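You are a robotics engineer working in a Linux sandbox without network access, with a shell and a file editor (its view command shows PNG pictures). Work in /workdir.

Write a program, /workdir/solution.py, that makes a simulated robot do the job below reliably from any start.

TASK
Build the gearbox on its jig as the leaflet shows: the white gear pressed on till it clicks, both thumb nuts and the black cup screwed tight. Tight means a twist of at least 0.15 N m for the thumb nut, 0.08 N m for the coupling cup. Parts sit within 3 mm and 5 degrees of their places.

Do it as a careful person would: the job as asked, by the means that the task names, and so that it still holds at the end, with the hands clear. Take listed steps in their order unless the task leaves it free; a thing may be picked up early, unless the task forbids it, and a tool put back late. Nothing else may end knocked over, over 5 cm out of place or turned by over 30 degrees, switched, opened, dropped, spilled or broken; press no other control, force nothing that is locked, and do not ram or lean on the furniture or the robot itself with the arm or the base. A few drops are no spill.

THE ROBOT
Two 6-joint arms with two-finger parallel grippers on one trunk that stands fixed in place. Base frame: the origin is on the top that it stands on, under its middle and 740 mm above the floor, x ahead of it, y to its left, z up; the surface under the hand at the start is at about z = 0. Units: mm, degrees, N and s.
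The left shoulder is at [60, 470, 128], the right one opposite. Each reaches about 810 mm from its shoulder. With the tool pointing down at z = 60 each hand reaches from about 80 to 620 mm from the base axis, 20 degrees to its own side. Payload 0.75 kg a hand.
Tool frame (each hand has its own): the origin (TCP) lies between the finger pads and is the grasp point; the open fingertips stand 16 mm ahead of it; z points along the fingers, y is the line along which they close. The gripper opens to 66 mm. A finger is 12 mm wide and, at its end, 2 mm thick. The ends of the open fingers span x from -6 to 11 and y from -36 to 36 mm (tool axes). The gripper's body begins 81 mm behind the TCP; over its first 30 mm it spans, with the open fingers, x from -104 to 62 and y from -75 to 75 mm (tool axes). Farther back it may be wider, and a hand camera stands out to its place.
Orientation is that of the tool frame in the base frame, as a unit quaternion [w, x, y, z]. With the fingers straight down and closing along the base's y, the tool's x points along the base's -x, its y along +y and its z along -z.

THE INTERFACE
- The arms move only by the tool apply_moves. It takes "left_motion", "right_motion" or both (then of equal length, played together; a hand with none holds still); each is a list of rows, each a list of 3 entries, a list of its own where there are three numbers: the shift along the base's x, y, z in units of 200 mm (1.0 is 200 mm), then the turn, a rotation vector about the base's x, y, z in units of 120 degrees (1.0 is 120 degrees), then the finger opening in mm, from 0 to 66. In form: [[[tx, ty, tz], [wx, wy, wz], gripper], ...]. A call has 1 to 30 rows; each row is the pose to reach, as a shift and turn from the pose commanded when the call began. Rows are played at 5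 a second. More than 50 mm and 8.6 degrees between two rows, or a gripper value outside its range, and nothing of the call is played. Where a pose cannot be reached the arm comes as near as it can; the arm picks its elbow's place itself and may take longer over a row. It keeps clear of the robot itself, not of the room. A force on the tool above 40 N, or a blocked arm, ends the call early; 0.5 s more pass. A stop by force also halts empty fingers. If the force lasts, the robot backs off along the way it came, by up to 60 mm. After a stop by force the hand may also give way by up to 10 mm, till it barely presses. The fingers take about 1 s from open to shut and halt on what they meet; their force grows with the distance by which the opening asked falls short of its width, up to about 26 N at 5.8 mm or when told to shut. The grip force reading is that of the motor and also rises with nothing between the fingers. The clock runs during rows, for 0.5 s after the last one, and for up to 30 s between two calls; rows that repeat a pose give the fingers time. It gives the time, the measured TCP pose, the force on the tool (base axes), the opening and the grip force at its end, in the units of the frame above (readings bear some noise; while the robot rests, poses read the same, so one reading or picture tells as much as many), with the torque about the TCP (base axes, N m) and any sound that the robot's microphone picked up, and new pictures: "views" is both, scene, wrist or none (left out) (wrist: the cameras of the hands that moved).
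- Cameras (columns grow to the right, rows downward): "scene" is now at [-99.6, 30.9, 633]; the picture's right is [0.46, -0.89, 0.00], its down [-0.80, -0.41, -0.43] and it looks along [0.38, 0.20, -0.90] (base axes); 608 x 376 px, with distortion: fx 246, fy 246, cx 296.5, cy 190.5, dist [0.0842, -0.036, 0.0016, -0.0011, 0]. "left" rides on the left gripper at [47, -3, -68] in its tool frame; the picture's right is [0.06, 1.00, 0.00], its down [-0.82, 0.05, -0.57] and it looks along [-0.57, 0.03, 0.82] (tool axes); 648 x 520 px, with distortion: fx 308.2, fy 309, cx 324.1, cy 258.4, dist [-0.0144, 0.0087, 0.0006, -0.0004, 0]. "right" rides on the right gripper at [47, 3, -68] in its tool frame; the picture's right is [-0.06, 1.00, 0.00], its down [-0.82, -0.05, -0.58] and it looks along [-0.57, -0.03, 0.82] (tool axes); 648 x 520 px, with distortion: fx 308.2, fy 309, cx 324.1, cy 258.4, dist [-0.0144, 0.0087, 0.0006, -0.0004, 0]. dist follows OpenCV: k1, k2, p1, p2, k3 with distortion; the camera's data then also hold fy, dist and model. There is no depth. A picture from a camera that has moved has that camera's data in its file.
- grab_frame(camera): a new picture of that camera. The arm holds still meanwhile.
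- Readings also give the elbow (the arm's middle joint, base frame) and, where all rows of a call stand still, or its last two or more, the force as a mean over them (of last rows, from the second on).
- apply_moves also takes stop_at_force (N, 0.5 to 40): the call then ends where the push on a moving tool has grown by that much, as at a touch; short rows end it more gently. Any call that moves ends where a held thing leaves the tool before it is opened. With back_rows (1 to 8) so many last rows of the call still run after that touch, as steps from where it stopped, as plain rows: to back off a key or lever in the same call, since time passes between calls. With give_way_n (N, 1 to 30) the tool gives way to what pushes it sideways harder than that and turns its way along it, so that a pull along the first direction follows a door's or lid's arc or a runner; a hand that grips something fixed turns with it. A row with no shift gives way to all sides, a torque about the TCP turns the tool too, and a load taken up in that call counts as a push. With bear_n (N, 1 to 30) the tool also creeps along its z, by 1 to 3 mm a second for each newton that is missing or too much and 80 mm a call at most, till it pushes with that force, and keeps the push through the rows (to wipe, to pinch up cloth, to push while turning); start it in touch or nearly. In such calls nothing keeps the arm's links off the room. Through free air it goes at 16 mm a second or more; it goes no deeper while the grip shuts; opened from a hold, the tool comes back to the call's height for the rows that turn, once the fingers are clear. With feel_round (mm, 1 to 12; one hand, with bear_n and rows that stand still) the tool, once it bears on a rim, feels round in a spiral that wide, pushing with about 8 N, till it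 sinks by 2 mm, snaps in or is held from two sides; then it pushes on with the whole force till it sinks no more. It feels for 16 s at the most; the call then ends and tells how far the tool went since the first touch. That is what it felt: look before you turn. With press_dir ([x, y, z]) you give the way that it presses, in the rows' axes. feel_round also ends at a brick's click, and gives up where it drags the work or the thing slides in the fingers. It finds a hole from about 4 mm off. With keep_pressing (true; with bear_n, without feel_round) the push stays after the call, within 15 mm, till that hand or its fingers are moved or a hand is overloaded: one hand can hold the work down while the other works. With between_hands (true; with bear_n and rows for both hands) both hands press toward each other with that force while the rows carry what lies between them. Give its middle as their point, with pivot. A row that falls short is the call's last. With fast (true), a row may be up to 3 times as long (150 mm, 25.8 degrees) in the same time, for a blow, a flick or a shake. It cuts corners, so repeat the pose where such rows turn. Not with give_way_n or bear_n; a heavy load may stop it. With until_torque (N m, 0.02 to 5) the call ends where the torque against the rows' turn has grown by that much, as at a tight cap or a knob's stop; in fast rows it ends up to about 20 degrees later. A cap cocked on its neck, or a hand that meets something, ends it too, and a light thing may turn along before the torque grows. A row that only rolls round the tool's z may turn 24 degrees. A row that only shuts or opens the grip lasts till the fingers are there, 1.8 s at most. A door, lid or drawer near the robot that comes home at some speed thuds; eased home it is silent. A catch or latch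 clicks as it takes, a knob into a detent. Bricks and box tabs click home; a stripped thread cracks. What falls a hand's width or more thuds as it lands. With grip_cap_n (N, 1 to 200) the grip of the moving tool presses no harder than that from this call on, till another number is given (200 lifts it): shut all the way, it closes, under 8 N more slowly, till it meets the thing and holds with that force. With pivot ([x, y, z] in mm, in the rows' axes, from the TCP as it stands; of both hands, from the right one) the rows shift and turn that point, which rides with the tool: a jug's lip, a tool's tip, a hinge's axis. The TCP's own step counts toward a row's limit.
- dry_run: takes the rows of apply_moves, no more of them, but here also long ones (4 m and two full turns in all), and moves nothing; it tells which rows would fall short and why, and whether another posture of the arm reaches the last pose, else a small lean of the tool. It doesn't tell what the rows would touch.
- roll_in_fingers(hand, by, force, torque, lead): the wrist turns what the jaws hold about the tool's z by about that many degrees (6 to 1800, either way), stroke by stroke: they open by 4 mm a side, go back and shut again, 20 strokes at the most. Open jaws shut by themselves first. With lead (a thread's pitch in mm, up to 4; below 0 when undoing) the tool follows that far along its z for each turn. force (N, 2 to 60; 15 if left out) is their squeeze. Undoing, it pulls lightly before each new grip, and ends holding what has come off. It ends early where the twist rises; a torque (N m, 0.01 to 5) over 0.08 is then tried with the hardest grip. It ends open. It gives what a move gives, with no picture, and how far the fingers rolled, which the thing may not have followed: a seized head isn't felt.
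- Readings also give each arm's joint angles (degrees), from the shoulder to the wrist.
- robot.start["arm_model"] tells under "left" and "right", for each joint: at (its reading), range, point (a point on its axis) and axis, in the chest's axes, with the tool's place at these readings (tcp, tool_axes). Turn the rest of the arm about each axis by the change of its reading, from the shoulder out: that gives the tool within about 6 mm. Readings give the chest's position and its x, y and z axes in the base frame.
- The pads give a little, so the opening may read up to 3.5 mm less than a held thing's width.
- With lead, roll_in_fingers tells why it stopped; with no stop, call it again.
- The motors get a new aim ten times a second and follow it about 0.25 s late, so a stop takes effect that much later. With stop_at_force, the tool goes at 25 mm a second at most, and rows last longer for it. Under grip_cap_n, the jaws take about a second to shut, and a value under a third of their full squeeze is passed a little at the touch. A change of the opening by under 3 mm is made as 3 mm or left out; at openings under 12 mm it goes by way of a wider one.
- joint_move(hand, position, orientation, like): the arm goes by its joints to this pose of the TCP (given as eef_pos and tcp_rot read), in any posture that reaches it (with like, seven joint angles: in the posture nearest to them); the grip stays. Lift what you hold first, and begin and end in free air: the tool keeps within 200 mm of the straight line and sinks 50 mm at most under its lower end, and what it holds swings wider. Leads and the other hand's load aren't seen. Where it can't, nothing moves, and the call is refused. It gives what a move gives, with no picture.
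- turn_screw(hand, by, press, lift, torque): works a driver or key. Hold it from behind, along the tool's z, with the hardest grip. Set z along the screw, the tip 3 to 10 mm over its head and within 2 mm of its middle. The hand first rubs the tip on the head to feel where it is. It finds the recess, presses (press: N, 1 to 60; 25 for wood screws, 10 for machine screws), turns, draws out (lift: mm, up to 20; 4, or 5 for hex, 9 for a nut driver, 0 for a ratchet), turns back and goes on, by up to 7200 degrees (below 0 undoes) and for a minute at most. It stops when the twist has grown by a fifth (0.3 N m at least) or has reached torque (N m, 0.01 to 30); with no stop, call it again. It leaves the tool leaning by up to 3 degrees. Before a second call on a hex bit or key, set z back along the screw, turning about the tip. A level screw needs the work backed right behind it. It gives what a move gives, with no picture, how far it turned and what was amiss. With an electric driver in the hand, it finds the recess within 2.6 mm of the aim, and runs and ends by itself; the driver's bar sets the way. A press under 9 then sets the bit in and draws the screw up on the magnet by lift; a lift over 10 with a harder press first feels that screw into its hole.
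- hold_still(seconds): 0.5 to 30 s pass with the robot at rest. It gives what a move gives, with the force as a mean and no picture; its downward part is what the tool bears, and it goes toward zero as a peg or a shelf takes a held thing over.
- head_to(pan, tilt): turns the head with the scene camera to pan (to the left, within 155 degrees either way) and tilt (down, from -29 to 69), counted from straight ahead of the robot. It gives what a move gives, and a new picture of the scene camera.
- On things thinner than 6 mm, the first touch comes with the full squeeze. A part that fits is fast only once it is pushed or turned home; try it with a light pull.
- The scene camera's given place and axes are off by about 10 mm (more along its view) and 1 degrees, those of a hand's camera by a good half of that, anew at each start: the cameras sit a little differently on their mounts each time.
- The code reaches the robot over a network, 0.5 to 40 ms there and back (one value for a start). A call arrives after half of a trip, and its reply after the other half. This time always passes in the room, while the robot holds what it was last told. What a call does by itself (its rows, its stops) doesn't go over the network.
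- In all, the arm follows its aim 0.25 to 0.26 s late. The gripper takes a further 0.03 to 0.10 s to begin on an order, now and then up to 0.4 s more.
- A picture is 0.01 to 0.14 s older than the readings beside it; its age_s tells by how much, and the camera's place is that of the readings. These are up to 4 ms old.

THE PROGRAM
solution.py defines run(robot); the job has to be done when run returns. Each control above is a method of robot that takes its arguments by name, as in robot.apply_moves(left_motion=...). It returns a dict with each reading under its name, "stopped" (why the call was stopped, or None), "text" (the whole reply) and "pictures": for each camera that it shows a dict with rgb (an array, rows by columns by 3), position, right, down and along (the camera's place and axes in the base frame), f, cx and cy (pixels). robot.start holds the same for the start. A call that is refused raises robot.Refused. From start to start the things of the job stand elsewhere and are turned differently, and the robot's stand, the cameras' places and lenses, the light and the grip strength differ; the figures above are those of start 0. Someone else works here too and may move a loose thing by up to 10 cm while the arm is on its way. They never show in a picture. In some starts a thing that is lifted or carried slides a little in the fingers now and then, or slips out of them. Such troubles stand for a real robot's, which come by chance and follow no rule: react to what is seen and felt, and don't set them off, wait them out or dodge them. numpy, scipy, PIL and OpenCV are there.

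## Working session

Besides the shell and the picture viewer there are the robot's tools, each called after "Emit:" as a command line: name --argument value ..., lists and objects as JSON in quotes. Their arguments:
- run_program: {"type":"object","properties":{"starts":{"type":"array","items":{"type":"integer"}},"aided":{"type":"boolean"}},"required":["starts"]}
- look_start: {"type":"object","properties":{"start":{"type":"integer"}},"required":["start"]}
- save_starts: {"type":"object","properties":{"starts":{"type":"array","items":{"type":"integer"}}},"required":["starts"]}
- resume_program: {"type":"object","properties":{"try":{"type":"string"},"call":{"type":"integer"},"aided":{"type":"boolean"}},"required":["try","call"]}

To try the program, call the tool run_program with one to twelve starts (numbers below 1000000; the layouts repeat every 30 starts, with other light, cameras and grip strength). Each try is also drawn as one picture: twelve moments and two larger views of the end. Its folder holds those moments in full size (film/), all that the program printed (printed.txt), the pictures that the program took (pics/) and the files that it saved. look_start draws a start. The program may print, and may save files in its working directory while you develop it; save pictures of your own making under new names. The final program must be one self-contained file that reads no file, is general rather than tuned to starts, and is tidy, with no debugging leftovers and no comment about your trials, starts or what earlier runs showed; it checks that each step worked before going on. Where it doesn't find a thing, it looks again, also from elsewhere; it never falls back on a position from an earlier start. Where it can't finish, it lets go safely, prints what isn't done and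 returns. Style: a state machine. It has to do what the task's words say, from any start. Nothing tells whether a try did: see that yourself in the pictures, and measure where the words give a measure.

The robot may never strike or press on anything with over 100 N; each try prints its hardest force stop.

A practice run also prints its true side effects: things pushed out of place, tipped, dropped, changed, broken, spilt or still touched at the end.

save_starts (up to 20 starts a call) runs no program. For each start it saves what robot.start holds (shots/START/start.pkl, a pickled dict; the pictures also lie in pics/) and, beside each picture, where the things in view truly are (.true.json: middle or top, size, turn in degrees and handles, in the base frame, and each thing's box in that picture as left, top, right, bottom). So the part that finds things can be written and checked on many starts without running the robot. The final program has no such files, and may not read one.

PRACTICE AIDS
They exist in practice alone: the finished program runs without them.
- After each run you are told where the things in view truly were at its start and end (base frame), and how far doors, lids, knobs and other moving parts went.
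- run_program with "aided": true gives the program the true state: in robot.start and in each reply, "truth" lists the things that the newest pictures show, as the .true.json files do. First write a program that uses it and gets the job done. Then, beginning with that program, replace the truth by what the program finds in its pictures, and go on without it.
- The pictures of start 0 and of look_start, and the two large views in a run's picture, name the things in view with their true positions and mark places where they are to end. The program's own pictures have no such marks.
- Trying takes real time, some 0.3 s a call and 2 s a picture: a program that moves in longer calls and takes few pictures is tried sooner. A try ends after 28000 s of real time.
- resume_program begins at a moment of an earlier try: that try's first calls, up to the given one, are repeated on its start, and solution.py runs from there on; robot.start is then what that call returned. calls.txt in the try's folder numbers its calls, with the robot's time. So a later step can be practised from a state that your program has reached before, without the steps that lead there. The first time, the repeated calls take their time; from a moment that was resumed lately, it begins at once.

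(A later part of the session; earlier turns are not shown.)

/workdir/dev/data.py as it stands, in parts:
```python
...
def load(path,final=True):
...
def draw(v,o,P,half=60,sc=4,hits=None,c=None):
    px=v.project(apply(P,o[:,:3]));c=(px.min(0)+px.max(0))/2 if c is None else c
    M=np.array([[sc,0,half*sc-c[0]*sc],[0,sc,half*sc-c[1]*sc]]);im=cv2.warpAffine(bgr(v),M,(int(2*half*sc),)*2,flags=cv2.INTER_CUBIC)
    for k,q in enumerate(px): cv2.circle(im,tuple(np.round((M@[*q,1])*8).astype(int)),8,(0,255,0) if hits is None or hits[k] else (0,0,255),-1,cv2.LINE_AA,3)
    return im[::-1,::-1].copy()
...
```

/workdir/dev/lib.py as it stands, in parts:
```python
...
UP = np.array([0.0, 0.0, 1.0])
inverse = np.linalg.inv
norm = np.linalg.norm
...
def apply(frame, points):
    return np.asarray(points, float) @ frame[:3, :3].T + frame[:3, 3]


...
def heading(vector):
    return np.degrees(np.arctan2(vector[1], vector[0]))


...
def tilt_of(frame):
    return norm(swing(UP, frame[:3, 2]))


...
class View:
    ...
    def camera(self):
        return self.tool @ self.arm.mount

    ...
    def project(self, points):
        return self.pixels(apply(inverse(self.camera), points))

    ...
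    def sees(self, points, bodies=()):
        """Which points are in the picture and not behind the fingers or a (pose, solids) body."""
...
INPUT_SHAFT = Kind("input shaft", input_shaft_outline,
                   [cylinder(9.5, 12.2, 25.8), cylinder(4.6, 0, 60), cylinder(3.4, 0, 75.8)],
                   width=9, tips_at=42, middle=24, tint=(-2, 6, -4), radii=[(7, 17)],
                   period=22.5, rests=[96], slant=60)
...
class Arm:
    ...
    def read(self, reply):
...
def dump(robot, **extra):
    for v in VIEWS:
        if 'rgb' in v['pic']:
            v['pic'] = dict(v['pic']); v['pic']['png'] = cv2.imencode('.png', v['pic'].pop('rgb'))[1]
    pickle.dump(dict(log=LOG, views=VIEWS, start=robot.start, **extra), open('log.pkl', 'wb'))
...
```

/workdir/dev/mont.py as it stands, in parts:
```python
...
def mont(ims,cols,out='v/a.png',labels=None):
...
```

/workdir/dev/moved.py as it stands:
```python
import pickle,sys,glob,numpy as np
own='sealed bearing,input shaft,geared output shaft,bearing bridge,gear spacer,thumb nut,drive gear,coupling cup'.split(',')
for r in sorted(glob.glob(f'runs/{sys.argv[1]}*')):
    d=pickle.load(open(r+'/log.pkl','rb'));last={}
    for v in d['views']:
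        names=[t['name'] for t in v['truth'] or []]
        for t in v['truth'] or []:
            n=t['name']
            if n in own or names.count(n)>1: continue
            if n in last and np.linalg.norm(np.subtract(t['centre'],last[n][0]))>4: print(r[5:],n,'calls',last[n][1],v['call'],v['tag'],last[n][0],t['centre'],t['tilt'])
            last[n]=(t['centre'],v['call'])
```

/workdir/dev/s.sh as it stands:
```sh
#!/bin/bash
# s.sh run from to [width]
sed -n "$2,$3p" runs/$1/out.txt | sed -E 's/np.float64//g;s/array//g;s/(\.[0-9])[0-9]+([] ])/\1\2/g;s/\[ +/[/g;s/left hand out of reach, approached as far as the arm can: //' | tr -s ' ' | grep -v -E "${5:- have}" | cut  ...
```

Emit:
run_program --starts '[61,63,64,66,75,79,70,71,72,73,74,80]' --aided true

```text
start 61: the program ran to its end; ended at 1398 s after 484 calls; force stops 0; side effects: none; picture: runs/041_start61/film.png
truly, at the start (base frame, mm): sealed bearing middle [218.0, 228.0, 4.0], turned -95.0 degrees; sealed bearing middle [474.0, 297.0, 4.0], turned 112.0 degrees; sealed bearing middle [273.0, 405.0, 4.0], turned -104.0 degrees; sealed bearing middle [183.0, 276.0, 4.0], turned 179.0 degrees; input shaft middle [410.0, 445.0, 43.0], turned -90.0 degrees; geared output shaft middle [213.0, 91.0, 29.0], turned 45.0 degrees; bearing bridge middle [184.0, -112.0, 6.0], turned -149.0 degrees; gear spacer middle [220.0, 183.0, 4.0], turned 132.0 degrees; thumb nut middle [450.0, -86.0, 7.0], turned 72.0 degrees; thumb nut middle [471.0, 206.0, 7.0], turned -124.0 degrees; drive gear middle [310.0, 48.0, 5.0], turned -159.0 degrees; coupling cup middle [425.0, 160.0, 14.0], turned 133.0 degrees; yellow-ringed slick tyre middle [425.0, -306.0, 24.0], turned -90.0 degrees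; car leaflet middle [626.0, -470.0, 133.0], turned -90.0 degrees; engine cowl middle [335.0, -310.0, 18.0], turned -90.0 degrees; red-ringed slick tyre middle [425.0, -230.0, 24.0], turned -90.0 degrees
truly, at the end (base frame, mm): sealed bearing middle [335.0, 205.0, 20.0], turned -84.0 degrees; sealed bearing middle [335.0, 242.0, 20.0], turned 143.0 degrees; sealed bearing middle [273.0, 405.0, 4.0], turned -104.0 degrees; sealed bearing middle [176.0, 276.0, 4.0], turned -179.0 degrees; input shaft middle [335.0, 242.0, 51.0], turned 133.0 degrees; geared output shaft middle [335.0, 205.0, 42.0], turned -131.0 degrees; bearing bridge middle [335.0, 221.0, 52.0], turned -90.0 degrees; gear spacer middle [220.0, 183.0, 4.0], turned 132.0 degrees; thumb nut middle [450.0, -86.0, 7.0], turned 72.0 degrees; thumb nut middle [471.0, 206.0, 7.0], turned -124.0 degrees; drive gear middle [310.0, 48.0, 5.0], turned -159.0 degrees; coupling cup middle [425.0, 160.0, 14.0], turned 133.0 degrees; engine cowl middle [335.0, -310.0, 18.0], turned -90.0 degrees; yellow-ringed slick tyre middle [425.0, -306.0, 24.0], turned -90.0 degrees; shim tin middle [125.0, 677.0, 9.0], turned -82.0 degrees; spares box right back ear middle [241.0, 757.0, 2.0], turned to 0.0 degrees (shut 90.0, open 0.0)
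truly, parts that move: spares box right lid wing turns from 90 (shut) to 0 (open) degrees: 0 at the start, 0 to 0 on the way, 0 at the end; spares box right back ear turns from 90 (shut) to 0 (open) degrees: 0 at the start, 0 to 0 on the way, 0 at the end; spares box right side turns from 90 (shut) to 0 (open) degrees: 0 at the start, 0 to 0 on the way, 0 at the end
output shaft: test drop
input shaft: test drop
input shaft: the part isn't where it was
input shaft: the part isn't at its seat
input shaft: the part isn't where it was
bridge: test drop
The gearbox is built.

start 63: the program ran to its end; ended at 614 s after 267 calls; force stops 0; side effects: none; picture: runs/041_start63/film.png
truly, at the start (base frame, mm): sealed bearing middle [414.0, 330.0, 4.0], turned -3.0 degrees; sealed bearing middle [198.0, 168.0, 4.0], turned 65.0 degrees; sealed bearing middle [455.0, 158.0, 4.0], turned -102.0 degrees; sealed bearing middle [235.0, 417.0, 4.0], turned -131.0 degrees; input shaft middle [410.0, 495.0, 43.0], turned -90.0 degrees; geared output shaft middle [325.0, 428.0, 29.0], turned 163.0 degrees; bearing bridge middle [361.0, 37.0, 6.0], turned -179.0 degrees; gear spacer middle [173.0, 300.0, 4.0], turned -122.0 degrees; thumb nut middle [445.0, 258.0, 7.0], turned -16.0 degrees; thumb nut middle [184.0, 85.0, 7.0], turned 152.0 degrees; drive gear middle [234.0, 312.0, 5.0], turned -71.0 degrees; coupling cup middle [520.0, -46.0, 14.0], turned 12.0 degrees; car leaflet middle [626.0, -420.0, 133.0], turned -90.0 degrees; yellow-ringed slick tyre middle [425.0, -256.0, 24.0], turned -90.0 degrees; engine cowl middle [335.0, -260.0, 18.0], turned -90.0 degrees; red-ringed slick tyre middle [425.0, -180.0, 24.0], turned -90.0 degrees
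truly, at the end (base frame, mm): sealed bearing middle [416.0, 332.0, 4.0], turned 0.0 degrees; sealed bearing middle [335.0, 255.0, 20.0], turned 79.0 degrees; sealed bearing middle [335.0, 292.0, 20.0], turned -10.0 degrees; sealed bearing middle [235.0, 417.0, 4.0], turned -131.0 degrees; input shaft middle [335.0, 292.0, 51.0], turned -174.0 degrees; geared output shaft middle [335.0, 255.0, 42.0], turned 135.0 degrees; bearing bridge middle [335.0, 271.0, 52.0], turned -90.0 degrees; gear spacer middle [173.0, 300.0, 4.0], turned -122.0 degrees; thumb nut middle [449.0, 259.0, 7.0], turned -19.0 degrees; thumb nut middle [184.0, 85.0, 7.0], turned 152.0 degrees; drive gear middle [234.0, 312.0, 5.0], turned -71.0 degrees; coupling cup middle [520.0, -46.0, 14.0], turned 12.0 degrees; engine cowl middle [335.0, -260.0, 18.0], turned -90.0 degrees; yellow-ringed slick tyre middle [425.0, -256.0, 24.0], turned -90.0 degrees; car leaflet middle [626.0, -420.0, 133.0], turned -90.0 degrees; shim tin middle [125.0, 727.0, 9.0], turned -82.0 degrees
truly, parts that move: spares box right lid wing turns from 90 (shut) to 0 (open) degrees: 0 at the start, 0 to 0 on the way, 0 at the end; spares box right back ear turns from 90 (shut) to 0 (open) degrees: 0 at the start, 0 to 0 on the way, 0 at the end
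input shaft: test drop
bridge: test drop
The gearbox is built.

start 64: the program ran to its end; ended at 710 s after 306 calls; force stops 0; side effects: none; picture: runs/041_start64/film.png
truly, at the start (base frame, mm): sealed bearing middle [241.0, 107.0, 4.0], turned 170.0 degrees; sealed bearing middle [260.0, 342.0, 4.0], turned -130.0 degrees; sealed bearing middle [486.0, 361.0, 4.0], turned -84.0 degrees; sealed bearing middle [428.0, 199.0, 4.0], turned 6.0 degrees; input shaft middle [410.0, 445.0, 43.0], turned -90.0 degrees; geared output shaft middle [120.0, 256.0, 29.0], turned -123.0 degrees; bearing bridge middle [455.0, -80.0, 6.0], turned 168.0 degrees; gear spacer middle [471.0, 154.0, 4.0], turned -17.0 degrees; thumb nut middle [459.0, 252.0, 7.0], turned 104.0 degrees; thumb nut middle [396.0, 11.0, 7.0], turned -68.0 degrees; drive gear middle [372.0, 80.0, 5.0], turned -52.0 degrees; coupling cup middle [295.0, -26.0, 14.0], turned 46.0 degrees; left side pod middle [321.0, -225.0, 12.0], turned -90.0 degrees; red-ringed slick tyre middle [425.0, -230.0, 24.0], turned -90.0 degrees; front aerofoil middle [239.0, -265.0, 8.0], turned -90.0 degrees; engine cowl middle [336.0, -310.0, 18.0], turned -90.0 degrees
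truly, at the end (base frame, mm): sealed bearing middle [241.0, 107.0, 4.0], turned 170.0 degrees; sealed bearing middle [335.0, 204.0, 20.0], turned -146.0 degrees; sealed bearing middle [486.0, 361.0, 4.0], turned -84.0 degrees; sealed bearing middle [335.0, 242.0, 20.0], turned -23.0 degrees; input shaft middle [335.0, 242.0, 51.0], turned 180.0 degrees; geared output shaft middle [335.0, 204.0, 42.0], turned -92.0 degrees; bearing bridge middle [335.0, 221.0, 52.0], turned -90.0 degrees; gear spacer middle [471.0, 154.0, 4.0], turned -17.0 degrees; thumb nut middle [459.0, 252.0, 7.0], turned 104.0 degrees; thumb nut middle [379.0, 42.0, 7.0], turned -140.0 degrees; drive gear middle [372.0, 80.0, 5.0], turned -52.0 degrees; coupling cup middle [207.0, -17.0, 14.0], turned 6.0 degrees; engine cowl middle [336.0, -310.0, 18.0], turned -90.0 degrees; yellow-ringed slick tyre middle [425.0, -306.0, 24.0], turned -90.0 degrees; car leaflet middle [626.0, -470.0, 133.0], turned -90.0 degrees; shim tin middle [125.0, 677.0, 9.0], turned -82.0 degrees
truly, parts that move: spares box right lid wing turns from 90 (shut) to 0 (open) degrees: 0 at the start, 0 to 0 on the way, 0 at the end; spares box right back ear turns from 90 (shut) to 0 (open) degrees: 0 at the start, 0 to 0 on the way, 0 at the end; spares box right side turns from 90 (shut) to 0 (open) degrees: 0 at the start, 0 to 0 on the way, 0 at the end
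bridge: test drop
The gearbox is built.

start 66: the program ran to its end; ended at 1532 s after 427 calls; force stops 0; side effects: none; picture: runs/041_start66/film.png
truly, at the start (base frame, mm): sealed bearing middle [257.0, 164.0, 4.0], turned 86.0 degrees; sealed bearing middle [205.0, 355.0, 4.0], turned 109.0 degrees; sealed bearing middle [283.0, 360.0, 4.0], turned -75.0 degrees; sealed bearing middle [93.0, 275.0, 4.0], turned 152.0 degrees; input shaft middle [410.0, 445.0, 43.0], turned -90.0 degrees; geared output shaft middle [464.0, 360.0, 29.0], turned -8.0 degrees; bearing bridge middle [421.0, 46.0, 6.0], turned 24.0 degrees; gear spacer middle [291.0, 1.0, 4.0], turned 29.0 degrees; thumb nut middle [452.0, 207.0, 7.0], turned -36.0 degrees; thumb nut middle [431.0, -113.0, 7.0], turned 169.0 degrees; drive gear middle [209.0, 242.0, 5.0], turned -45.0 degrees; coupling cup middle [196.0, 118.0, 14.0], turned 105.0 degrees; yellow-ringed slick tyre middle [425.0, -306.0, 24.0], turned -90.0 degrees; car leaflet middle [626.0, -470.0, 133.0], turned -90.0 degrees; engine cowl middle [335.0, -310.0, 18.0], turned -90.0 degrees; red-ringed slick tyre middle [425.0, -230.0, 24.0], turned -90.0 degrees
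truly, at the end (base frame, mm): sealed bearing middle [257.0, 164.0, 4.0], turned 86.0 degrees; sealed bearing middle [205.0, 355.0, 4.0], turned 109.0 degrees; sealed bearing middle [335.0, 242.0, 20.0], turned -105.0 degrees; input shaft middle [408.0, 421.0, 24.0], turned -74.0 degrees; geared output shaft middle [335.0, 204.0, 42.0], turned 51.0 degrees; bearing bridge middle [421.0, 46.0, 6.0], turned 24.0 degrees; gear spacer middle [291.0, 1.0, 4.0], turned 29.0 degrees; thumb nut middle [452.0, 207.0, 7.0], turned -36.0 degrees; thumb nut middle [431.0, -113.0, 7.0], turned 169.0 degrees; drive gear middle [209.0, 242.0, 5.0], turned -45.0 degrees; coupling cup middle [196.0, 118.0, 14.0], turned 105.0 degrees; engine cowl middle [335.0, -310.0, 18.0], turned -90.0 degrees; yellow-ringed slick tyre middle [425.0, -306.0, 24.0], turned -90.0 degrees; shim tin middle [125.0, 677.0, 9.0], turned -82.0 degrees; car leaflet middle [626.0, -470.0, 133.0], turned -90.0 degrees; front aerofoil middle [239.0, -265.0, 8.0], turned -90.0 degrees
truly, parts that move: spares box right lid wing turns from 90 (shut) to 0 (open) degrees: 0 at the start, 0 to 0 on the way, 0 at the end; spares box right back ear turns from 90 (shut) to 0 (open) degrees: 0 at the start, 0 to 0 on the way, 0 at the end; spares box right side turns from 90 (shut) to 0 (open) degrees: 0 at the start, 0 to 0 on the way, 0 at the end
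output shaft: test drop
input shaft: test drop
input shaft: stopped in row 5 (left hand): the held thing left the tool; the commanded pose is now the measured one
input shaft: stopped in row 11 (left hand): the held thing left the tool; the commanded pose is now the measured one
input shaft: no hand gets at the part
input shaft: no hand gets at the part
input shaft: no hand gets at the part
input shaft: no hand gets at the part
input shaft: no hand gets at the part
input shaft: no hand gets at the part
input shaft: no hand gets at the part
input shaft: no hand gets at the part
input shaft: no hand gets at the part
input shaft: no hand gets at the part
input shaft: no hand gets at the part
input shaft: no hand gets at the part
input shaft: no hand gets at the part
Not done: input shaft, bridge

start 75: the program ran to its end; ended at 641 s after 274 calls; force stops 0; side effects: none; picture: runs/041_start75/film.png
truly, at the start (base frame, mm): sealed bearing middle [341.0, 486.0, 4.0], turned 118.0 degrees; sealed bearing middle [227.0, 137.0, 4.0], turned 15.0 degrees; sealed bearing middle [473.0, 307.0, 4.0], turned -20.0 degrees; sealed bearing middle [265.0, 237.0, 4.0], turned 108.0 degrees; input shaft middle [410.0, 445.0, 43.0], turned -90.0 degrees; geared output shaft middle [352.0, 366.0, 26.0], turned 35.0 degrees; bearing bridge middle [355.0, -74.0, 6.0], turned -126.0 degrees; gear spacer middle [521.0, -45.0, 4.0], turned 130.0 degrees; thumb nut middle [127.0, 154.0, 7.0], turned -73.0 degrees; thumb nut middle [179.0, 289.0, 7.0], turned -159.0 degrees; drive gear middle [220.0, 39.0, 5.0], turned 162.0 degrees; coupling cup middle [366.0, 70.0, 14.0], turned 4.0 degrees; yellow-ringed slick tyre middle [425.0, -306.0, 24.0], turned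 -90.0 degrees; car leaflet middle [626.0, -470.0, 133.0], turned -90.0 degrees; engine cowl middle [335.0, -310.0, 18.0], turned -90.0 degrees; red-ringed slick tyre middle [425.0, -230.0, 24.0], turned -90.0 degrees
truly, at the end (base frame, mm): sealed bearing middle [335.0, 204.0, 20.0], turned 72.0 degrees; sealed bearing middle [227.0, 137.0, 4.0], turned 15.0 degrees; sealed bearing middle [335.0, 242.0, 20.0], turned -16.0 degrees; sealed bearing middle [265.0, 237.0, 4.0], turned 108.0 degrees; input shaft middle [335.0, 242.0, 51.0], turned 174.0 degrees; geared output shaft middle [335.0, 204.0, 42.0], turned -60.0 degrees; bearing bridge middle [335.0, 221.0, 52.0], turned -90.0 degrees; gear spacer middle [521.0, -45.0, 4.0], turned 130.0 degrees; thumb nut middle [127.0, 154.0, 7.0], turned -73.0 degrees; thumb nut middle [179.0, 289.0, 7.0], turned -159.0 degrees; drive gear middle [220.0, 39.0, 5.0], turned 162.0 degrees; coupling cup middle [366.0, 70.0, 14.0], turned 4.0 degrees; engine cowl middle [335.0, -310.0, 18.0], turned -90.0 degrees; yellow-ringed slick tyre middle [425.0, -306.0, 24.0], turned -90.0 degrees; car leaflet middle [626.0, -470.0, 133.0], turned -90.0 degrees; shim tin middle [125.0, 677.0, 9.0], turned -82.0 degrees
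truly, parts that move: spares box right lid wing turns from 90 (shut) to 0 (open) degrees: 0 at the start, 0 to 0 on the way, 0 at the end; spares box right back ear turns from 90 (shut) to 0 (open) degrees: 0 at the start, 0 to 0 on the way, 0 at the end; spares box right side turns from 90 (shut) to 0 (open) degrees: 0 at the start, 0 to 0 on the way, 0 at the end
output shaft: test drop
bridge: test drop
The gearbox is built.

start 79: the program ran to its end; ended at 586 s after 250 calls; force stops 0; side effects: none; picture: runs/041_start79/film.png
truly, at the start (base frame, mm): sealed bearing middle [360.0, 485.0, 4.0], turned -54.0 degrees; sealed bearing middle [206.0, 199.0, 4.0], turned 16.0 degrees; sealed bearing middle [437.0, 208.0, 4.0], turned -176.0 degrees; sealed bearing middle [236.0, 466.0, 4.0], turned 33.0 degrees; input shaft middle [410.0, 445.0, 43.0], turned -90.0 degrees; geared output shaft middle [285.0, 210.0, 29.0], turned -17.0 degrees; bearing bridge middle [338.0, -53.0, 6.0], turned 136.0 degrees; gear spacer middle [490.0, 107.0, 4.0], turned 135.0 degrees; thumb nut middle [275.0, 407.0, 7.0], turned -63.0 degrees; thumb nut middle [432.0, 61.0, 7.0], turned -86.0 degrees; drive gear middle [81.0, 121.0, 5.0], turned 131.0 degrees; coupling cup middle [224.0, -66.0, 14.0], turned -123.0 degrees; yellow-ringed slick tyre middle [425.0, -306.0, 24.0], turned -90.0 degrees; car leaflet middle [626.0, -470.0, 133.0], turned -90.0 degrees; engine cowl middle [335.0, -310.0, 18.0], turned -90.0 degrees; red-ringed slick tyre middle [425.0, -230.0, 24.0], turned -90.0 degrees
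truly, at the end (base frame, mm): sealed bearing middle [360.0, 485.0, 4.0], turned -54.0 degrees; sealed bearing middle [335.0, 205.0, 20.0], turned 26.0 degrees; sealed bearing middle [335.0, 242.0, 20.0], turned 158.0 degrees; sealed bearing middle [236.0, 466.0, 4.0], turned 33.0 degrees; input shaft middle [335.0, 242.0, 51.0], turned -176.0 degrees; geared output shaft middle [335.0, 205.0, 42.0], turned -58.0 degrees; bearing bridge middle [335.0, 221.0, 52.0], turned -90.0 degrees; gear spacer middle [490.0, 107.0, 4.0], turned 135.0 degrees; thumb nut middle [275.0, 407.0, 7.0], turned -63.0 degrees; thumb nut middle [434.0, 64.0, 7.0], turned -100.0 degrees; drive gear middle [81.0, 121.0, 5.0], turned 131.0 degrees; coupling cup middle [224.0, -66.0, 14.0], turned -123.0 degrees; engine cowl middle [335.0, -310.0, 18.0], turned -90.0 degrees; yellow-ringed slick tyre middle [425.0, -306.0, 24.0], turned -90.0 degrees; shim tin middle [125.0, 677.0, 9.0], turned -82.0 degrees; car leaflet middle [626.0, -470.0, 133.0], turned -90.0 degrees
truly, parts that move: spares box right lid wing turns from 90 (shut) to 0 (open) degrees: 0 at the start, 0 to 0 on the way, 0 at the end; spares box right back ear turns from 90 (shut) to 0 (open) degrees: 0 at the start, 0 to 0 on the way, 0 at the end; spares box right side turns from 90 (shut) to 0 (open) degrees: 0 at the start, 0 to 0 on the way, 0 at the end
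input shaft: test drop
input shaft: the shaft has swung in the fingers
bridge: test drop
The gearbox is built.

start 70: the program ran to its end; ended at 1327 s after 478 calls; force stops 0; side effects: none; picture: runs/041_start70/film.png
truly, at the start (base frame, mm): sealed bearing middle [225.0, 324.0, 4.0], turned -97.0 degrees; sealed bearing middle [325.0, 503.0, 4.0], turned 40.0 degrees; sealed bearing middle [410.0, 97.0, 4.0], turned 96.0 degrees; sealed bearing middle [334.0, 398.0, 4.0], turned 176.0 degrees; input shaft middle [410.0, 445.0, 43.0], turned -90.0 degrees; geared output shaft middle [393.0, 205.0, 29.0], turned -29.0 degrees; bearing bridge middle [309.0, -41.0, 6.0], turned 65.0 degrees; thumb nut middle [183.0, 221.0, 7.0], turned 91.0 degrees; thumb nut middle [412.0, 17.0, 7.0], turned -72.0 degrees; drive gear middle [219.0, 152.0, 5.0], turned -173.0 degrees; coupling cup middle [304.0, 350.0, 14.0], turned 178.0 degrees; yellow-ringed slick tyre middle [425.0, -306.0, 24.0], turned -90.0 degrees; car leaflet middle [626.0, -470.0, 133.0], turned -90.0 degrees; engine cowl middle [335.0, -310.0, 18.0], turned -90.0 degrees; red-ringed slick tyre middle [425.0, -230.0, 24.0], turned -90.0 degrees; left side pod middle [321.0, -225.0, 12.0], turned -90.0 degrees
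truly, at the end (base frame, mm): sealed bearing middle [335.0, 204.0, 20.0], turned -96.0 degrees; sealed bearing middle [325.0, 503.0, 4.0], turned 40.0 degrees; sealed bearing middle [410.0, 97.0, 4.0], turned 96.0 degrees; sealed bearing middle [335.0, 242.0, 20.0], turned 105.0 degrees; input shaft middle [335.0, 242.0, 51.0], turned 130.0 degrees; geared output shaft middle [335.0, 204.0, 42.0], turned -60.0 degrees; bearing bridge middle [335.0, 221.0, 52.0], turned -90.0 degrees; gear spacer middle [386.0, -32.0, 4.0], turned 37.0 degrees; thumb nut middle [183.0, 221.0, 7.0], turned 91.0 degrees; thumb nut middle [412.0, 17.0, 7.0], turned -72.0 degrees; drive gear middle [219.0, 152.0, 5.0], turned -173.0 degrees; coupling cup middle [306.0, 347.0, 14.0], turned -178.0 degrees; engine cowl middle [335.0, -310.0, 18.0], turned -90.0 degrees; yellow-ringed slick tyre middle [425.0, -306.0, 24.0], turned -90.0 degrees; car leaflet middle [626.0, -470.0, 133.0], turned -90.0 degrees; shim tin middle [125.0, 677.0, 9.0], turned -82.0 degrees
truly, parts that move: spares box right lid wing turns from 90 (shut) to 0 (open) degrees: 0 at the start, 0 to 0 on the way, 0 at the end; spares box right back ear turns from 90 (shut) to 0 (open) degrees: 0 at the start, 0 to 0 on the way, 0 at the end; spares box right side turns from 90 (shut) to 0 (open) degrees: 0 at the start, 0 to 0 on the way, 0 at the end
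input shaft: test drop
input shaft: the part isn't at its seat
input shaft: no hand gets at the part
input shaft: the part isn't where it was
input shaft: the part isn't where it was
input shaft: the fingers don't get down beside the part
input shaft: row 1 steps farther than a row can; nothing moved
input shaft: the fingers don't get down beside the part
input shaft: the fingers don't get down beside the part
bridge: test drop
The gearbox is built.

start 71: the program ran to its end; ended at 665 s after 262 calls; force stops 0; side effects: none; picture: runs/041_start71/film.png
truly, at the start (base frame, mm): sealed bearing middle [154.0, 96.0, 4.0], turned 161.0 degrees; sealed bearing middle [562.0, 493.0, 4.0], turned 40.0 degrees; sealed bearing middle [312.0, 366.0, 4.0], turned 95.0 degrees; sealed bearing middle [202.0, 376.0, 4.0], turned 148.0 degrees; input shaft middle [410.0, 445.0, 43.0], turned -90.0 degrees; geared output shaft middle [414.0, 81.0, 29.0], turned 113.0 degrees; bearing bridge middle [220.0, 256.0, 6.0], turned 86.0 degrees; gear spacer middle [283.0, 66.0, 4.0], turned -177.0 degrees; thumb nut middle [385.0, -62.0, 7.0], turned -14.0 degrees; thumb nut middle [416.0, 201.0, 7.0], turned -11.0 degrees; drive gear middle [427.0, 294.0, 5.0], turned 24.0 degrees; coupling cup middle [192.0, 49.0, 14.0], turned -166.0 degrees; yellow-ringed slick tyre middle [425.0, -306.0, 24.0], turned -90.0 degrees; car leaflet middle [626.0, -470.0, 133.0], turned -90.0 degrees; engine cowl middle [335.0, -310.0, 18.0], turned -90.0 degrees; red-ringed slick tyre middle [425.0, -230.0, 24.0], turned -90.0 degrees
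truly, at the end (base frame, mm): sealed bearing middle [335.0, 204.0, 20.0], turned 170.0 degrees; sealed bearing middle [562.0, 493.0, 4.0], turned 40.0 degrees; sealed bearing middle [312.0, 366.0, 4.0], turned 95.0 degrees; sealed bearing middle [335.0, 242.0, 20.0], turned 118.0 degrees; input shaft middle [335.0, 242.0, 51.0], turned 102.0 degrees; geared output shaft middle [335.0, 204.0, 42.0], turned 53.0 degrees; bearing bridge middle [335.0, 221.0, 52.0], turned -90.0 degrees; gear spacer middle [283.0, 66.0, 4.0], turned -177.0 degrees; thumb nut middle [385.0, -62.0, 7.0], turned -14.0 degrees; thumb nut middle [419.0, 200.0, 7.0], turned -17.0 degrees; drive gear middle [427.0, 294.0, 5.0], turned 24.0 degrees; coupling cup middle [192.0, 49.0, 14.0], turned -166.0 degrees; engine cowl middle [335.0, -310.0, 18.0], turned -90.0 degrees; yellow-ringed slick tyre middle [425.0, -306.0, 24.0], turned -90.0 degrees; shim tin middle [125.0, 677.0, 9.0], turned -82.0 degrees; car leaflet middle [626.0, -470.0, 133.0], turned -90.0 degrees
truly, parts that move: spares box right lid wing turns from 90 (shut) to 0 (open) degrees: 0 at the start, 0 to 0 on the way, 0 at the end; spares box right back ear turns from 90 (shut) to 0 (open) degrees: 0 at the start, 0 to 0 on the way, 0 at the end; spares box right side turns from 90 (shut) to 0 (open) degrees: 0 at the start, 0 to 0 on the way, 0 at the end
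input shaft: test drop
bridge: test drop
bridge: the part isn't where it was
The gearbox is built.

start 72: the program ran to its end; ended at 609 s after 257 calls; force stops 0; side effects: none; picture: runs/041_start72/film.png
truly, at the start (base frame, mm): sealed bearing middle [445.0, 234.0, 4.0], turned -159.0 degrees; sealed bearing middle [352.0, 516.0, 4.0], turned 41.0 degrees; sealed bearing middle [429.0, 122.0, 4.0], turned -115.0 degrees; sealed bearing middle [158.0, 182.0, 4.0], turned -110.0 degrees; input shaft middle [410.0, 445.0, 43.0], turned -90.0 degrees; geared output shaft middle [303.0, 389.0, 29.0], turned -134.0 degrees; bearing bridge middle [392.0, 17.0, 6.0], turned 147.0 degrees; gear spacer middle [495.0, 284.0, 4.0], turned -131.0 degrees; thumb nut middle [132.0, 47.0, 7.0], turned -1.0 degrees; thumb nut middle [223.0, 49.0, 7.0], turned 133.0 degrees; drive gear middle [238.0, -103.0, 5.0], turned 178.0 degrees; coupling cup middle [289.0, 42.0, 14.0], turned -128.0 degrees; left side pod middle [321.0, -225.0, 12.0], turned -90.0 degrees; red-ringed slick tyre middle [425.0, -230.0, 24.0], turned -90.0 degrees; gearbox leaflet middle [619.0, 220.0, 133.0], turned -90.0 degrees; front aerofoil middle [239.0, -265.0, 8.0], turned -90.0 degrees
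truly, at the end (base frame, mm): sealed bearing middle [445.0, 234.0, 4.0], turned -159.0 degrees; sealed bearing middle [352.0, 516.0, 4.0], turned 41.0 degrees; sealed bearing middle [335.0, 204.0, 20.0], turned -107.0 degrees; sealed bearing middle [335.0, 242.0, 20.0], turned -111.0 degrees; input shaft middle [335.0, 242.0, 51.0], turned -165.0 degrees; geared output shaft middle [335.0, 204.0, 42.0], turned 144.0 degrees; bearing bridge middle [335.0, 221.0, 52.0], turned -90.0 degrees; gear spacer middle [495.0, 284.0, 4.0], turned -131.0 degrees; thumb nut middle [132.0, 47.0, 7.0], turned -1.0 degrees; thumb nut middle [223.0, 49.0, 7.0], turned 133.0 degrees; drive gear middle [238.0, -103.0, 5.0], turned 178.0 degrees; coupling cup middle [289.0, 42.0, 14.0], turned -128.0 degrees; engine cowl middle [335.0, -310.0, 18.0], turned -90.0 degrees; yellow-ringed slick tyre middle [425.0, -306.0, 24.0], turned -90.0 degrees; shim tin middle [125.0, 677.0, 9.0], turned -82.0 degrees; car leaflet middle [626.0, -470.0, 133.0], turned -90.0 degrees
truly, parts that move: spares box right lid wing turns from 90 (shut) to 0 (open) degrees: 0 at the start, 0 to 0 on the way, 0 at the end; spares box right back ear turns from 90 (shut) to 0 (open) degrees: 0 at the start, 0 to 0 on the way, 0 at the end; spares box right side turns from 90 (shut) to 0 (open) degrees: 0 at the start, 0 to 0 on the way, 0 at the end
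output shaft: test drop
bridge: test drop
The gearbox is built.

start 73: the program ran to its end; ended at 725 s after 306 calls; force stops 0; side effects: none; picture: runs/041_start73/film.png
truly, at the start (base frame, mm): sealed bearing middle [270.0, 51.0, 4.0], turned 39.0 degrees; sealed bearing middle [221.0, 204.0, 4.0], turned 38.0 degrees; sealed bearing middle [417.0, -40.0, 4.0], turned -117.0 degrees; sealed bearing middle [421.0, 162.0, 4.0], turned 136.0 degrees; input shaft middle [410.0, 345.0, 43.0], turned -90.0 degrees; geared output shaft middle [170.0, 349.0, 29.0], turned -100.0 degrees; bearing bridge middle [403.0, -213.0, 6.0], turned 17.0 degrees; gear spacer middle [342.0, -92.0, 4.0], turned 71.0 degrees; thumb nut middle [120.0, 125.0, 7.0], turned 101.0 degrees; thumb nut middle [143.0, 35.0, 7.0], turned 24.0 degrees; drive gear middle [147.0, -54.0, 5.0], turned -24.0 degrees; coupling cup middle [111.0, -155.0, 14.0], turned -92.0 degrees; left side pod middle [321.0, -325.0, 12.0], turned -90.0 degrees; gearbox leaflet middle [620.0, 137.0, 133.0], turned -90.0 degrees; red-ringed slick tyre middle [425.0, -330.0, 24.0], turned -90.0 degrees; front aerofoil middle [239.0, -365.0, 8.0], turned -90.0 degrees
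truly, at the end (base frame, mm): sealed bearing middle [270.0, 51.0, 4.0], turned 39.0 degrees; sealed bearing middle [335.0, 105.0, 20.0], turned 38.0 degrees; sealed bearing middle [417.0, -40.0, 4.0], turned -117.0 degrees; sealed bearing middle [335.0, 142.0, 20.0], turned 148.0 degrees; input shaft middle [335.0, 142.0, 51.0], turned -166.0 degrees; geared output shaft middle [335.0, 105.0, 42.0], turned -116.0 degrees; bearing bridge middle [335.0, 121.0, 52.0], turned -90.0 degrees; gear spacer middle [342.0, -92.0, 4.0], turned 71.0 degrees; thumb nut middle [120.0, 125.0, 7.0], turned 101.0 degrees; thumb nut middle [143.0, 35.0, 7.0], turned 24.0 degrees; drive gear middle [149.0, -55.0, 5.0], turned -24.0 degrees; coupling cup middle [111.0, -155.0, 14.0], turned -92.0 degrees; engine cowl middle [336.0, -410.0, 18.0], turned -90.0 degrees; yellow-ringed slick tyre middle [425.0, -406.0, 24.0], turned -90.0 degrees; front aerofoil middle [239.0, -365.0, 8.0], turned -90.0 degrees; spares box right back ear middle [241.0, 657.0, 2.0], turned to 0.0 degrees (shut 90.0, open 0.0)
truly, parts that move: spares box right back ear turns from 90 (shut) to 0 (open) degrees: 0 at the start, 0 to 0 on the way, 0 at the end; spares box right lid wing turns from 90 (shut) to 0 (open) degrees: 0 at the start, 0 to 0 on the way, 0 at the end; spares box right side turns from 90 (shut) to 0 (open) degrees: 0 at the start, 0 to 0 on the way, 0 at the end; spares box lid turns from 90 (shut) to 0 (open) degrees: 0 at the start, 0 to 0 on the way, 0 at the end
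lower input bearing: the part isn't where it was
output shaft: test drop
bridge: test drop
The gearbox is built.

start 74: the program ran to its end; ended at 645 s after 259 calls; force stops 0; side effects: none; picture: runs/041_start74/film.png
truly, at the start (base frame, mm): sealed bearing middle [461.0, 210.0, 4.0], turned -131.0 degrees; sealed bearing middle [474.0, 285.0, 4.0], turned -90.0 degrees; sealed bearing middle [327.0, 578.0, 4.0], turned -62.0 degrees; sealed bearing middle [448.0, 361.0, 4.0], turned -34.0 degrees; input shaft middle [410.0, 495.0, 43.0], turned -90.0 degrees; geared output shaft middle [244.0, 468.0, 29.0], turned -138.0 degrees; bearing bridge middle [326.0, 121.0, 6.0], turned 11.0 degrees; thumb nut middle [299.0, -74.0, 7.0], turned 93.0 degrees; thumb nut middle [364.0, 2.0, 7.0], turned 161.0 degrees; drive gear middle [327.0, 424.0, 5.0], turned 137.0 degrees; coupling cup middle [314.0, 49.0, 14.0], turned -44.0 degrees; car leaflet middle [626.0, -420.0, 133.0], turned -90.0 degrees; yellow-ringed slick tyre middle [425.0, -256.0, 24.0], turned -90.0 degrees; engine cowl middle [335.0, -260.0, 18.0], turned -90.0 degrees; red-ringed slick tyre middle [425.0, -180.0, 24.0], turned -90.0 degrees; front aerofoil middle [239.0, -215.0, 8.0], turned -90.0 degrees
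truly, at the end (base frame, mm): sealed bearing middle [335.0, 254.0, 20.0], turned -109.0 degrees; sealed bearing middle [335.0, 292.0, 20.0], turned -56.0 degrees; sealed bearing middle [327.0, 578.0, 4.0], turned -62.0 degrees; sealed bearing middle [448.0, 361.0, 4.0], turned -34.0 degrees; input shaft middle [335.0, 292.0, 51.0], turned -25.0 degrees; geared output shaft middle [335.0, 254.0, 42.0], turned 133.0 degrees; bearing bridge middle [335.0, 271.0, 52.0], turned -90.0 degrees; thumb nut middle [299.0, -74.0, 7.0], turned 93.0 degrees; thumb nut middle [364.0, 2.0, 7.0], turned 161.0 degrees; drive gear middle [327.0, 424.0, 5.0], turned 137.0 degrees; coupling cup middle [314.0, 49.0, 14.0], turned -44.0 degrees; engine cowl middle [335.0, -260.0, 18.0], turned -90.0 degrees; yellow-ringed slick tyre middle [425.0, -256.0, 24.0], turned -90.0 degrees; car leaflet middle [626.0, -420.0, 133.0], turned -90.0 degrees; shim tin middle [125.0, 727.0, 9.0], turned -82.0 degrees; spares box right back ear middle [241.0, 807.0, 2.0], turned to 0.0 degrees (shut 90.0, open 0.0)
truly, parts that move: spares box right lid wing turns from 90 (shut) to 0 (open) degrees: 0 at the start, 0 to 0 on the way, 0 at the end; spares box right back ear turns from 90 (shut) to 0 (open) degrees: 0 at the start, 0 to 0 on the way, 0 at the end; spares box right side turns from 90 (shut) to 0 (open) degrees: 0 at the start, 0 to 0 on the way, 0 at the end
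input shaft: test drop
bridge: test drop
The gearbox is built.

start 80: the program ran to its end; ended at 782 s after 318 calls; force stops 0; side effects: none; picture: runs/041_start80/film.png
truly, at the start (base frame, mm): sealed bearing middle [447.0, 202.0, 4.0], turned -121.0 degrees; sealed bearing middle [256.0, 151.0, 4.0], turned 159.0 degrees; sealed bearing middle [281.0, 522.0, 4.0], turned 32.0 degrees; sealed bearing middle [440.0, 275.0, 4.0], turned -163.0 degrees; input shaft middle [410.0, 395.0, 43.0], turned -90.0 degrees; geared output shaft middle [441.0, 480.0, 29.0], turned 177.0 degrees; bearing bridge middle [115.0, 84.0, 6.0], turned -120.0 degrees; gear spacer middle [398.0, 103.0, 4.0], turned -112.0 degrees; thumb nut middle [213.0, 96.0, 7.0], turned -108.0 degrees; thumb nut middle [283.0, -190.0, 7.0], turned -171.0 degrees; drive gear middle [219.0, 313.0, 5.0], turned 50.0 degrees; coupling cup middle [235.0, 51.0, 14.0], turned 74.0 degrees; gearbox leaflet middle [594.0, 261.0, 133.0], turned -87.0 degrees; left side pod middle [321.0, -275.0, 12.0], turned -90.0 degrees; red-ringed slick tyre middle [425.0, -280.0, 24.0], turned -90.0 degrees; front aerofoil middle [239.0, -315.0, 8.0], turned -90.0 degrees
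truly, at the end (base frame, mm): sealed bearing middle [335.0, 192.0, 20.0], turned -119.0 degrees; sealed bearing middle [256.0, 151.0, 4.0], turned 159.0 degrees; sealed bearing middle [281.0, 522.0, 4.0], turned 32.0 degrees; sealed bearing middle [335.0, 155.0, 20.0], turned 175.0 degrees; input shaft middle [335.0, 192.0, 51.0], turned -170.0 degrees; geared output shaft middle [335.0, 154.0, 42.0], turned -108.0 degrees; bearing bridge middle [335.0, 171.0, 52.0], turned -90.0 degrees; gear spacer middle [398.0, 103.0, 4.0], turned -112.0 degrees; thumb nut middle [213.0, 96.0, 7.0], turned -108.0 degrees; thumb nut middle [283.0, -190.0, 7.0], turned -171.0 degrees; drive gear middle [219.0, 313.0, 5.0], turned 50.0 degrees; coupling cup middle [235.0, 52.0, 14.0], turned 74.0 degrees; engine cowl middle [336.0, -360.0, 18.0], turned -90.0 degrees; yellow-ringed slick tyre middle [425.0, -356.0, 24.0], turned -90.0 degrees; spares box right back ear middle [241.0, 707.0, 2.0], turned to 0.0 degrees (shut 90.0, open 0.0); spares box right lid wing middle [332.0, 717.0, 2.0], turned to 0.0 degrees (shut 90.0, open 0.0)
truly, parts that move: spares box right lid wing turns from 90 (shut) to 0 (open) degrees: 0 at the start, 0 to 0 on the way, 0 at the end; spares box right back ear turns from 90 (shut) to 0 (open) degrees: 0 at the start, 0 to 0 on the way, 0 at the end; spares box right side turns from 90 (shut) to 0 (open) degrees: 0 at the start, 0 to 0 on the way, 0 at the end
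output shaft: test drop
output shaft: stopped in row 4 (left hand): the held thing left the tool; the commanded pose is now the measured one
input shaft: test drop
bridge: test drop
The gearbox is built.
```

```bash
cd /workdir && export OMP_NUM_THREADS=1; for s in runs/041_*; do echo "${s#runs/041_start}: $(grep -A400 'DROP bridge' $s/out.txt | grep ' plan ' | sed -E 's/.*plan (left|right).*\| err (\[[^]]*\]) tilt ([0-9]+) (\[[^]]*\]).*/\1 t\3\4/' | tr '\n' ';')"; done; python dev/moved.py 041 | tail -12; n=$(grep -n "DROP input" runs/041_start66/out.txt | cut -d: -f1); dev/s.sh 041_start66 $n $((n+95)) 170 "have [^i]| jig |recover" | head -36
```

```text
61: left t0[0.0, 12.0];
63: left t178[-2.0, 17.0];left t0[0.0, 12.0];
64: right t166[0.0, 21.0];left t0[0.0, 12.0];
66: 
70: left t163[0.0, 23.0];left t0[0.0, 12.0];
71: left t0[0.0, 12.0];left t0[0.0, 12.0];
72: left t0[0.0, 12.0];
73: left t7[0.0, 26.0];
74: left t0[0.0, 12.0];
75: left t0[0.0, 12.0];
79: left t0[0.0, 12.0];
80: left t0[0.0, 12.0];
[221] DROP input shaft [72. 225. 31.]
[223] SETBACK test drop
[225] ## search input shaft 554.6
[234] have input shaft [471. 428. 8.] 96 0.5 | err [1. 0.6 0.2] tilt 97 [-9.0, 25.0] 
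[234] ## pick input shaft 577.3
[234] plan left [-7. 426. -109. -29. -3. -5. 0.] 25 input shaft [471. 428. 8.] 96 0.5 | err [1. 0.6 0.2] tilt 97 [-9.0, 25.0] 
[237] close [(([2.8, -0.9, -13.9, 0. , 0. , -1.1]), (0.72), 34)] input shaft [474. 427. -6.] 96 1.0 | err [3.7 -0.5 -13.7] tilt 97 [-9.0, 25.0] 
[242] grasp [0.6 0.1 -0.3]
[244] !! ['stopped in row 5 (left hand): the held thing left the tool; the commanded pose is now the measured one']
[244] SETBACK stopped in row 5 (left hand): the held thing left the tool; the commanded pose is now the measured one
[246] ## search input shaft 630.1
[254] have input shaft [471. 425. 8.] 96 0.6 | err [2.4 -0.1 0.2] tilt 97 [-6.0, 22.0] 
[254] ## pick input shaft 650.7
[254] plan left [-7. 427. -108. -26. -4. -8. 0.] 25 input shaft [471. 425. 8.] 96 0.6 | err [2.4 -0.1 0.2] tilt 97 [-6.0, 22.0] 
[257] close [(([2.2, -0.8, -12. , 0.1, 0.1, -0.7]), (0.61), 22)] input shaft [473. 424. -4.] 96 1.0 | err [4.5 -1.1 -11.9] tilt 97 [-6.0, 22.0] 
[263] grasp [-0.7 -0.0 -0.3]
[266] held 8.3 [0.8 1.6 -2.5 3.1 2. ] 0.4 input shaft [471. 427. 14.] 99 1.0 | err [2.3 -0.5 -10.6] tilt 97 [11.0, 39.0] 
[266] ## set_down input shaft 703.9
[266] down [-10.3 279.5 -82.0 75. 38.6 -10.3 0. ] [335. 420. 45.9] 64.96
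[267] !! ['stopped in row 11 (left hand): the held thing left the tool; the commanded pose is now the measured one']
[267] SETBACK stopped in row 11 (left hand): the held thing left the tool; the commanded pose is now the measured one
[269] ## search input shaft 717.9
[278] have input shaft [408. 415. 8.] 96 0.5 | err [1.4 -4. -15.8] tilt 98 [6.0, 42.0] 
[278] ## pick input shaft 741.1
[278] SETBACK no hand gets at the part
[280] ## search input shaft 773.5
[289] have input shaft [410. 417. 8.] 96 0.5 | err [2.8 -2.6 -15.9] tilt 98 [6.0, 42.0] 
[289] ## pick input shaft 798.6
[289] SETBACK no hand gets at the part
[291] ## search input shaft 831.0
[300] have input shaft [411. 418. 8.] 96 0.6 | err [4.2 -1.4 -15.9] tilt 98 [6.0, 42.0] 
[300] ## pick input shaft 856.1
[300] SETBACK no hand gets at the part
[302] ## search input shaft 888.6
[312] have input shaft [408. 416. 8.] 96 0.5 | err [1.3 -3.7 -15.8] tilt 98 [6.0, 42.0] 
[312] ## pick input shaft 915.8
```

```bash
cd /workdir && export OMP_NUM_THREADS=1; cat > dev/t28.py <<'E'
import sys,time;sys.path.insert(0,'dev')
from data import *
out=[]
for f in sorted(glob.glob('runs/04[01]_*')):
    L=open(f+'/out.txt').read()
    if 'DROP input' not in L: continue
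    d=load(f[5:]);S=sorted(d['states']);seen=[]
    for a,b,c in zip(S,S[1:],S[2:]):
        st=d['states'][a]
        if st['state']!='search' or st['steps']!=9 or not st['part']: continue
        V=[v for v in d['V'] if a<v.call<=b][:4];C=[v for v in d['V'] if b<v.call<=c][:1]
        t=[t for v in V for t in v.truth if t['name']=='input shaft']
        if not t: continue
        t=t[0];ce=apply(d['W'],t['centre'])
        if any(norm(ce-o)<4 for o in seen): continue
        seen.append(ce);got=[p for p in d['states'][b]['loose'] if p[0]=='input shaft']
        for v in V+C: v.extra=None;v.picture=None;v.truth=None;v.arm.robot=None;v.arm.reply=None
        out.append(dict(run=f[5:],call=a,V=V,C=C,t=t,c=ce,got=got,st=st,W=d['W']))
        print(f[5:],a,len(C),ce.round(),t['yaw'],t['tilt'],t['foot_top_z'],[((apply(p[1],37.9*UP)-ce).round(),round(heading(p[1][:3,2])),round(tilt_of(p[1])),round(float(p[2]),2)) for p in got])
pickle.dump(out,open('dev/lying.pkl','wb'))
E
python dev/t28.py
```

```text
040_start64 185 1 [398. 271.   8.] 72.0 97 [-7.0, 24.0] [(array([ 2., -0.,  0.]), 15, 96, 0.57)]
040_start65 153 1 [413. 448.  43.] -87.0 1 [5.0, 81.0] [(array([-1.,  1., -0.]), 27, 0, 0.82)]
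040_start75 310 1 [212. 267.   8.] 11.0 97 [-8.0, 25.0] [(array([-1.,  2.,  0.]), 101, 96, 0.69)]
040_start76 153 1 [364. 276.  46.] -161.0 0 [8.0, 84.0] [(array([ 1.,  1., -3.]), 56, 0, 0.84)]
040_start78 230 1 [215. 357.   8.] -38.0 97 [-9.0, 26.0] [(array([-29., -21.,   0.]), -138, 96, 0.55)]
040_start79 185 1 [506. 330.   8.] 22.0 97 [-10.0, 26.0] [(array([-4., -2.,  0.]), 106, 96, 0.5)]
```

```bash
cd /workdir && export OMP_NUM_THREADS=1; sed -i "s/st\['steps'\]!=9/st['steps']!=(9 if '040' in f else 2)/" dev/t28.py; python dev/t28.py | tail -n +7 | sed 's/array//g'; cat > dev/t29.py <<'E'
import sys,time;sys.path.insert(0,'dev')
from data import *
D=pickle.load(open('dev/lying.pkl','rb'));ims=[];lab=[];k=INPUT_SHAFT
for e in D:
    if (e['run'],e['call']) not in (('041_start66',225),('040_start75',310)): continue
    P=e['got'][0][1]
    for v in e['V'][:3]+e['C']:
        o=k.outline(apply(inverse(P),v.camera[:3,3]));px=v.project(apply(P,k.corners));half=np.ptp(px,axis=0).max()/2+6
        o=o[v.sees(apply(P,o[:,:3]),[(P,k.solids)])]
        ims.append(draw(v,o,P,half,360/2/half,c=(px.min(0)+px.max(0))/2)[:360,:360]);lab.append(e['run'][-2:])
mont(ims,4,'v/a.png',lab)
E
python dev/t29.py
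```

```text
041_start61 212 1 [472. 461.   8.] 153.0 97 [-8.0, 24.0] [(([ 1., -0.,  0.]), 38, 96, 0.53)]
041_start61 270 1 [201. 260.   8.] 3.0 97 [-10.0, 26.0] [(([-1., -0.,  0.]), -80, 96, 0.6)]
041_start66 225 1 [470. 427.   8.] -117.0 97 [-9.0, 25.0] [(([1., 1., 0.]), -29, 96, 0.58)]
041_start66 269 0 [407. 419.  24.] -74.0 98 [6.0, 42.0] [(([  1.,  -4., -16.]), 13, 96, 0.58)]
041_start70 170 0 [397. 254.   9.] 90.0 98 [-9.0, 27.0] [(([113., -91.,  -1.]), 58, 96, 0.69)]
041_start70 205 1 [295. 359.   8.] -96.0 97 [-9.0, 26.0] [(([-101., -153.,    0.]), -24, 96, 0.56)]
041_start71 157 1 [502. 211.   8.] -25.0 97 [-8.0, 24.0] [(([-1., -1.,  0.]), -116, 96, 0.6)]
041_start74 157 1 [408. 345.   8.] -175.0 97 [-9.0, 25.0] [(([-1.,  1.,  0.]), -70, 96, 0.63)]
041_start80 217 1 [413. 392.  43.] -103.0 2 [5.0, 81.0] [(([ 0.,  0., -0.]), 8, 2, 0.78)]
```

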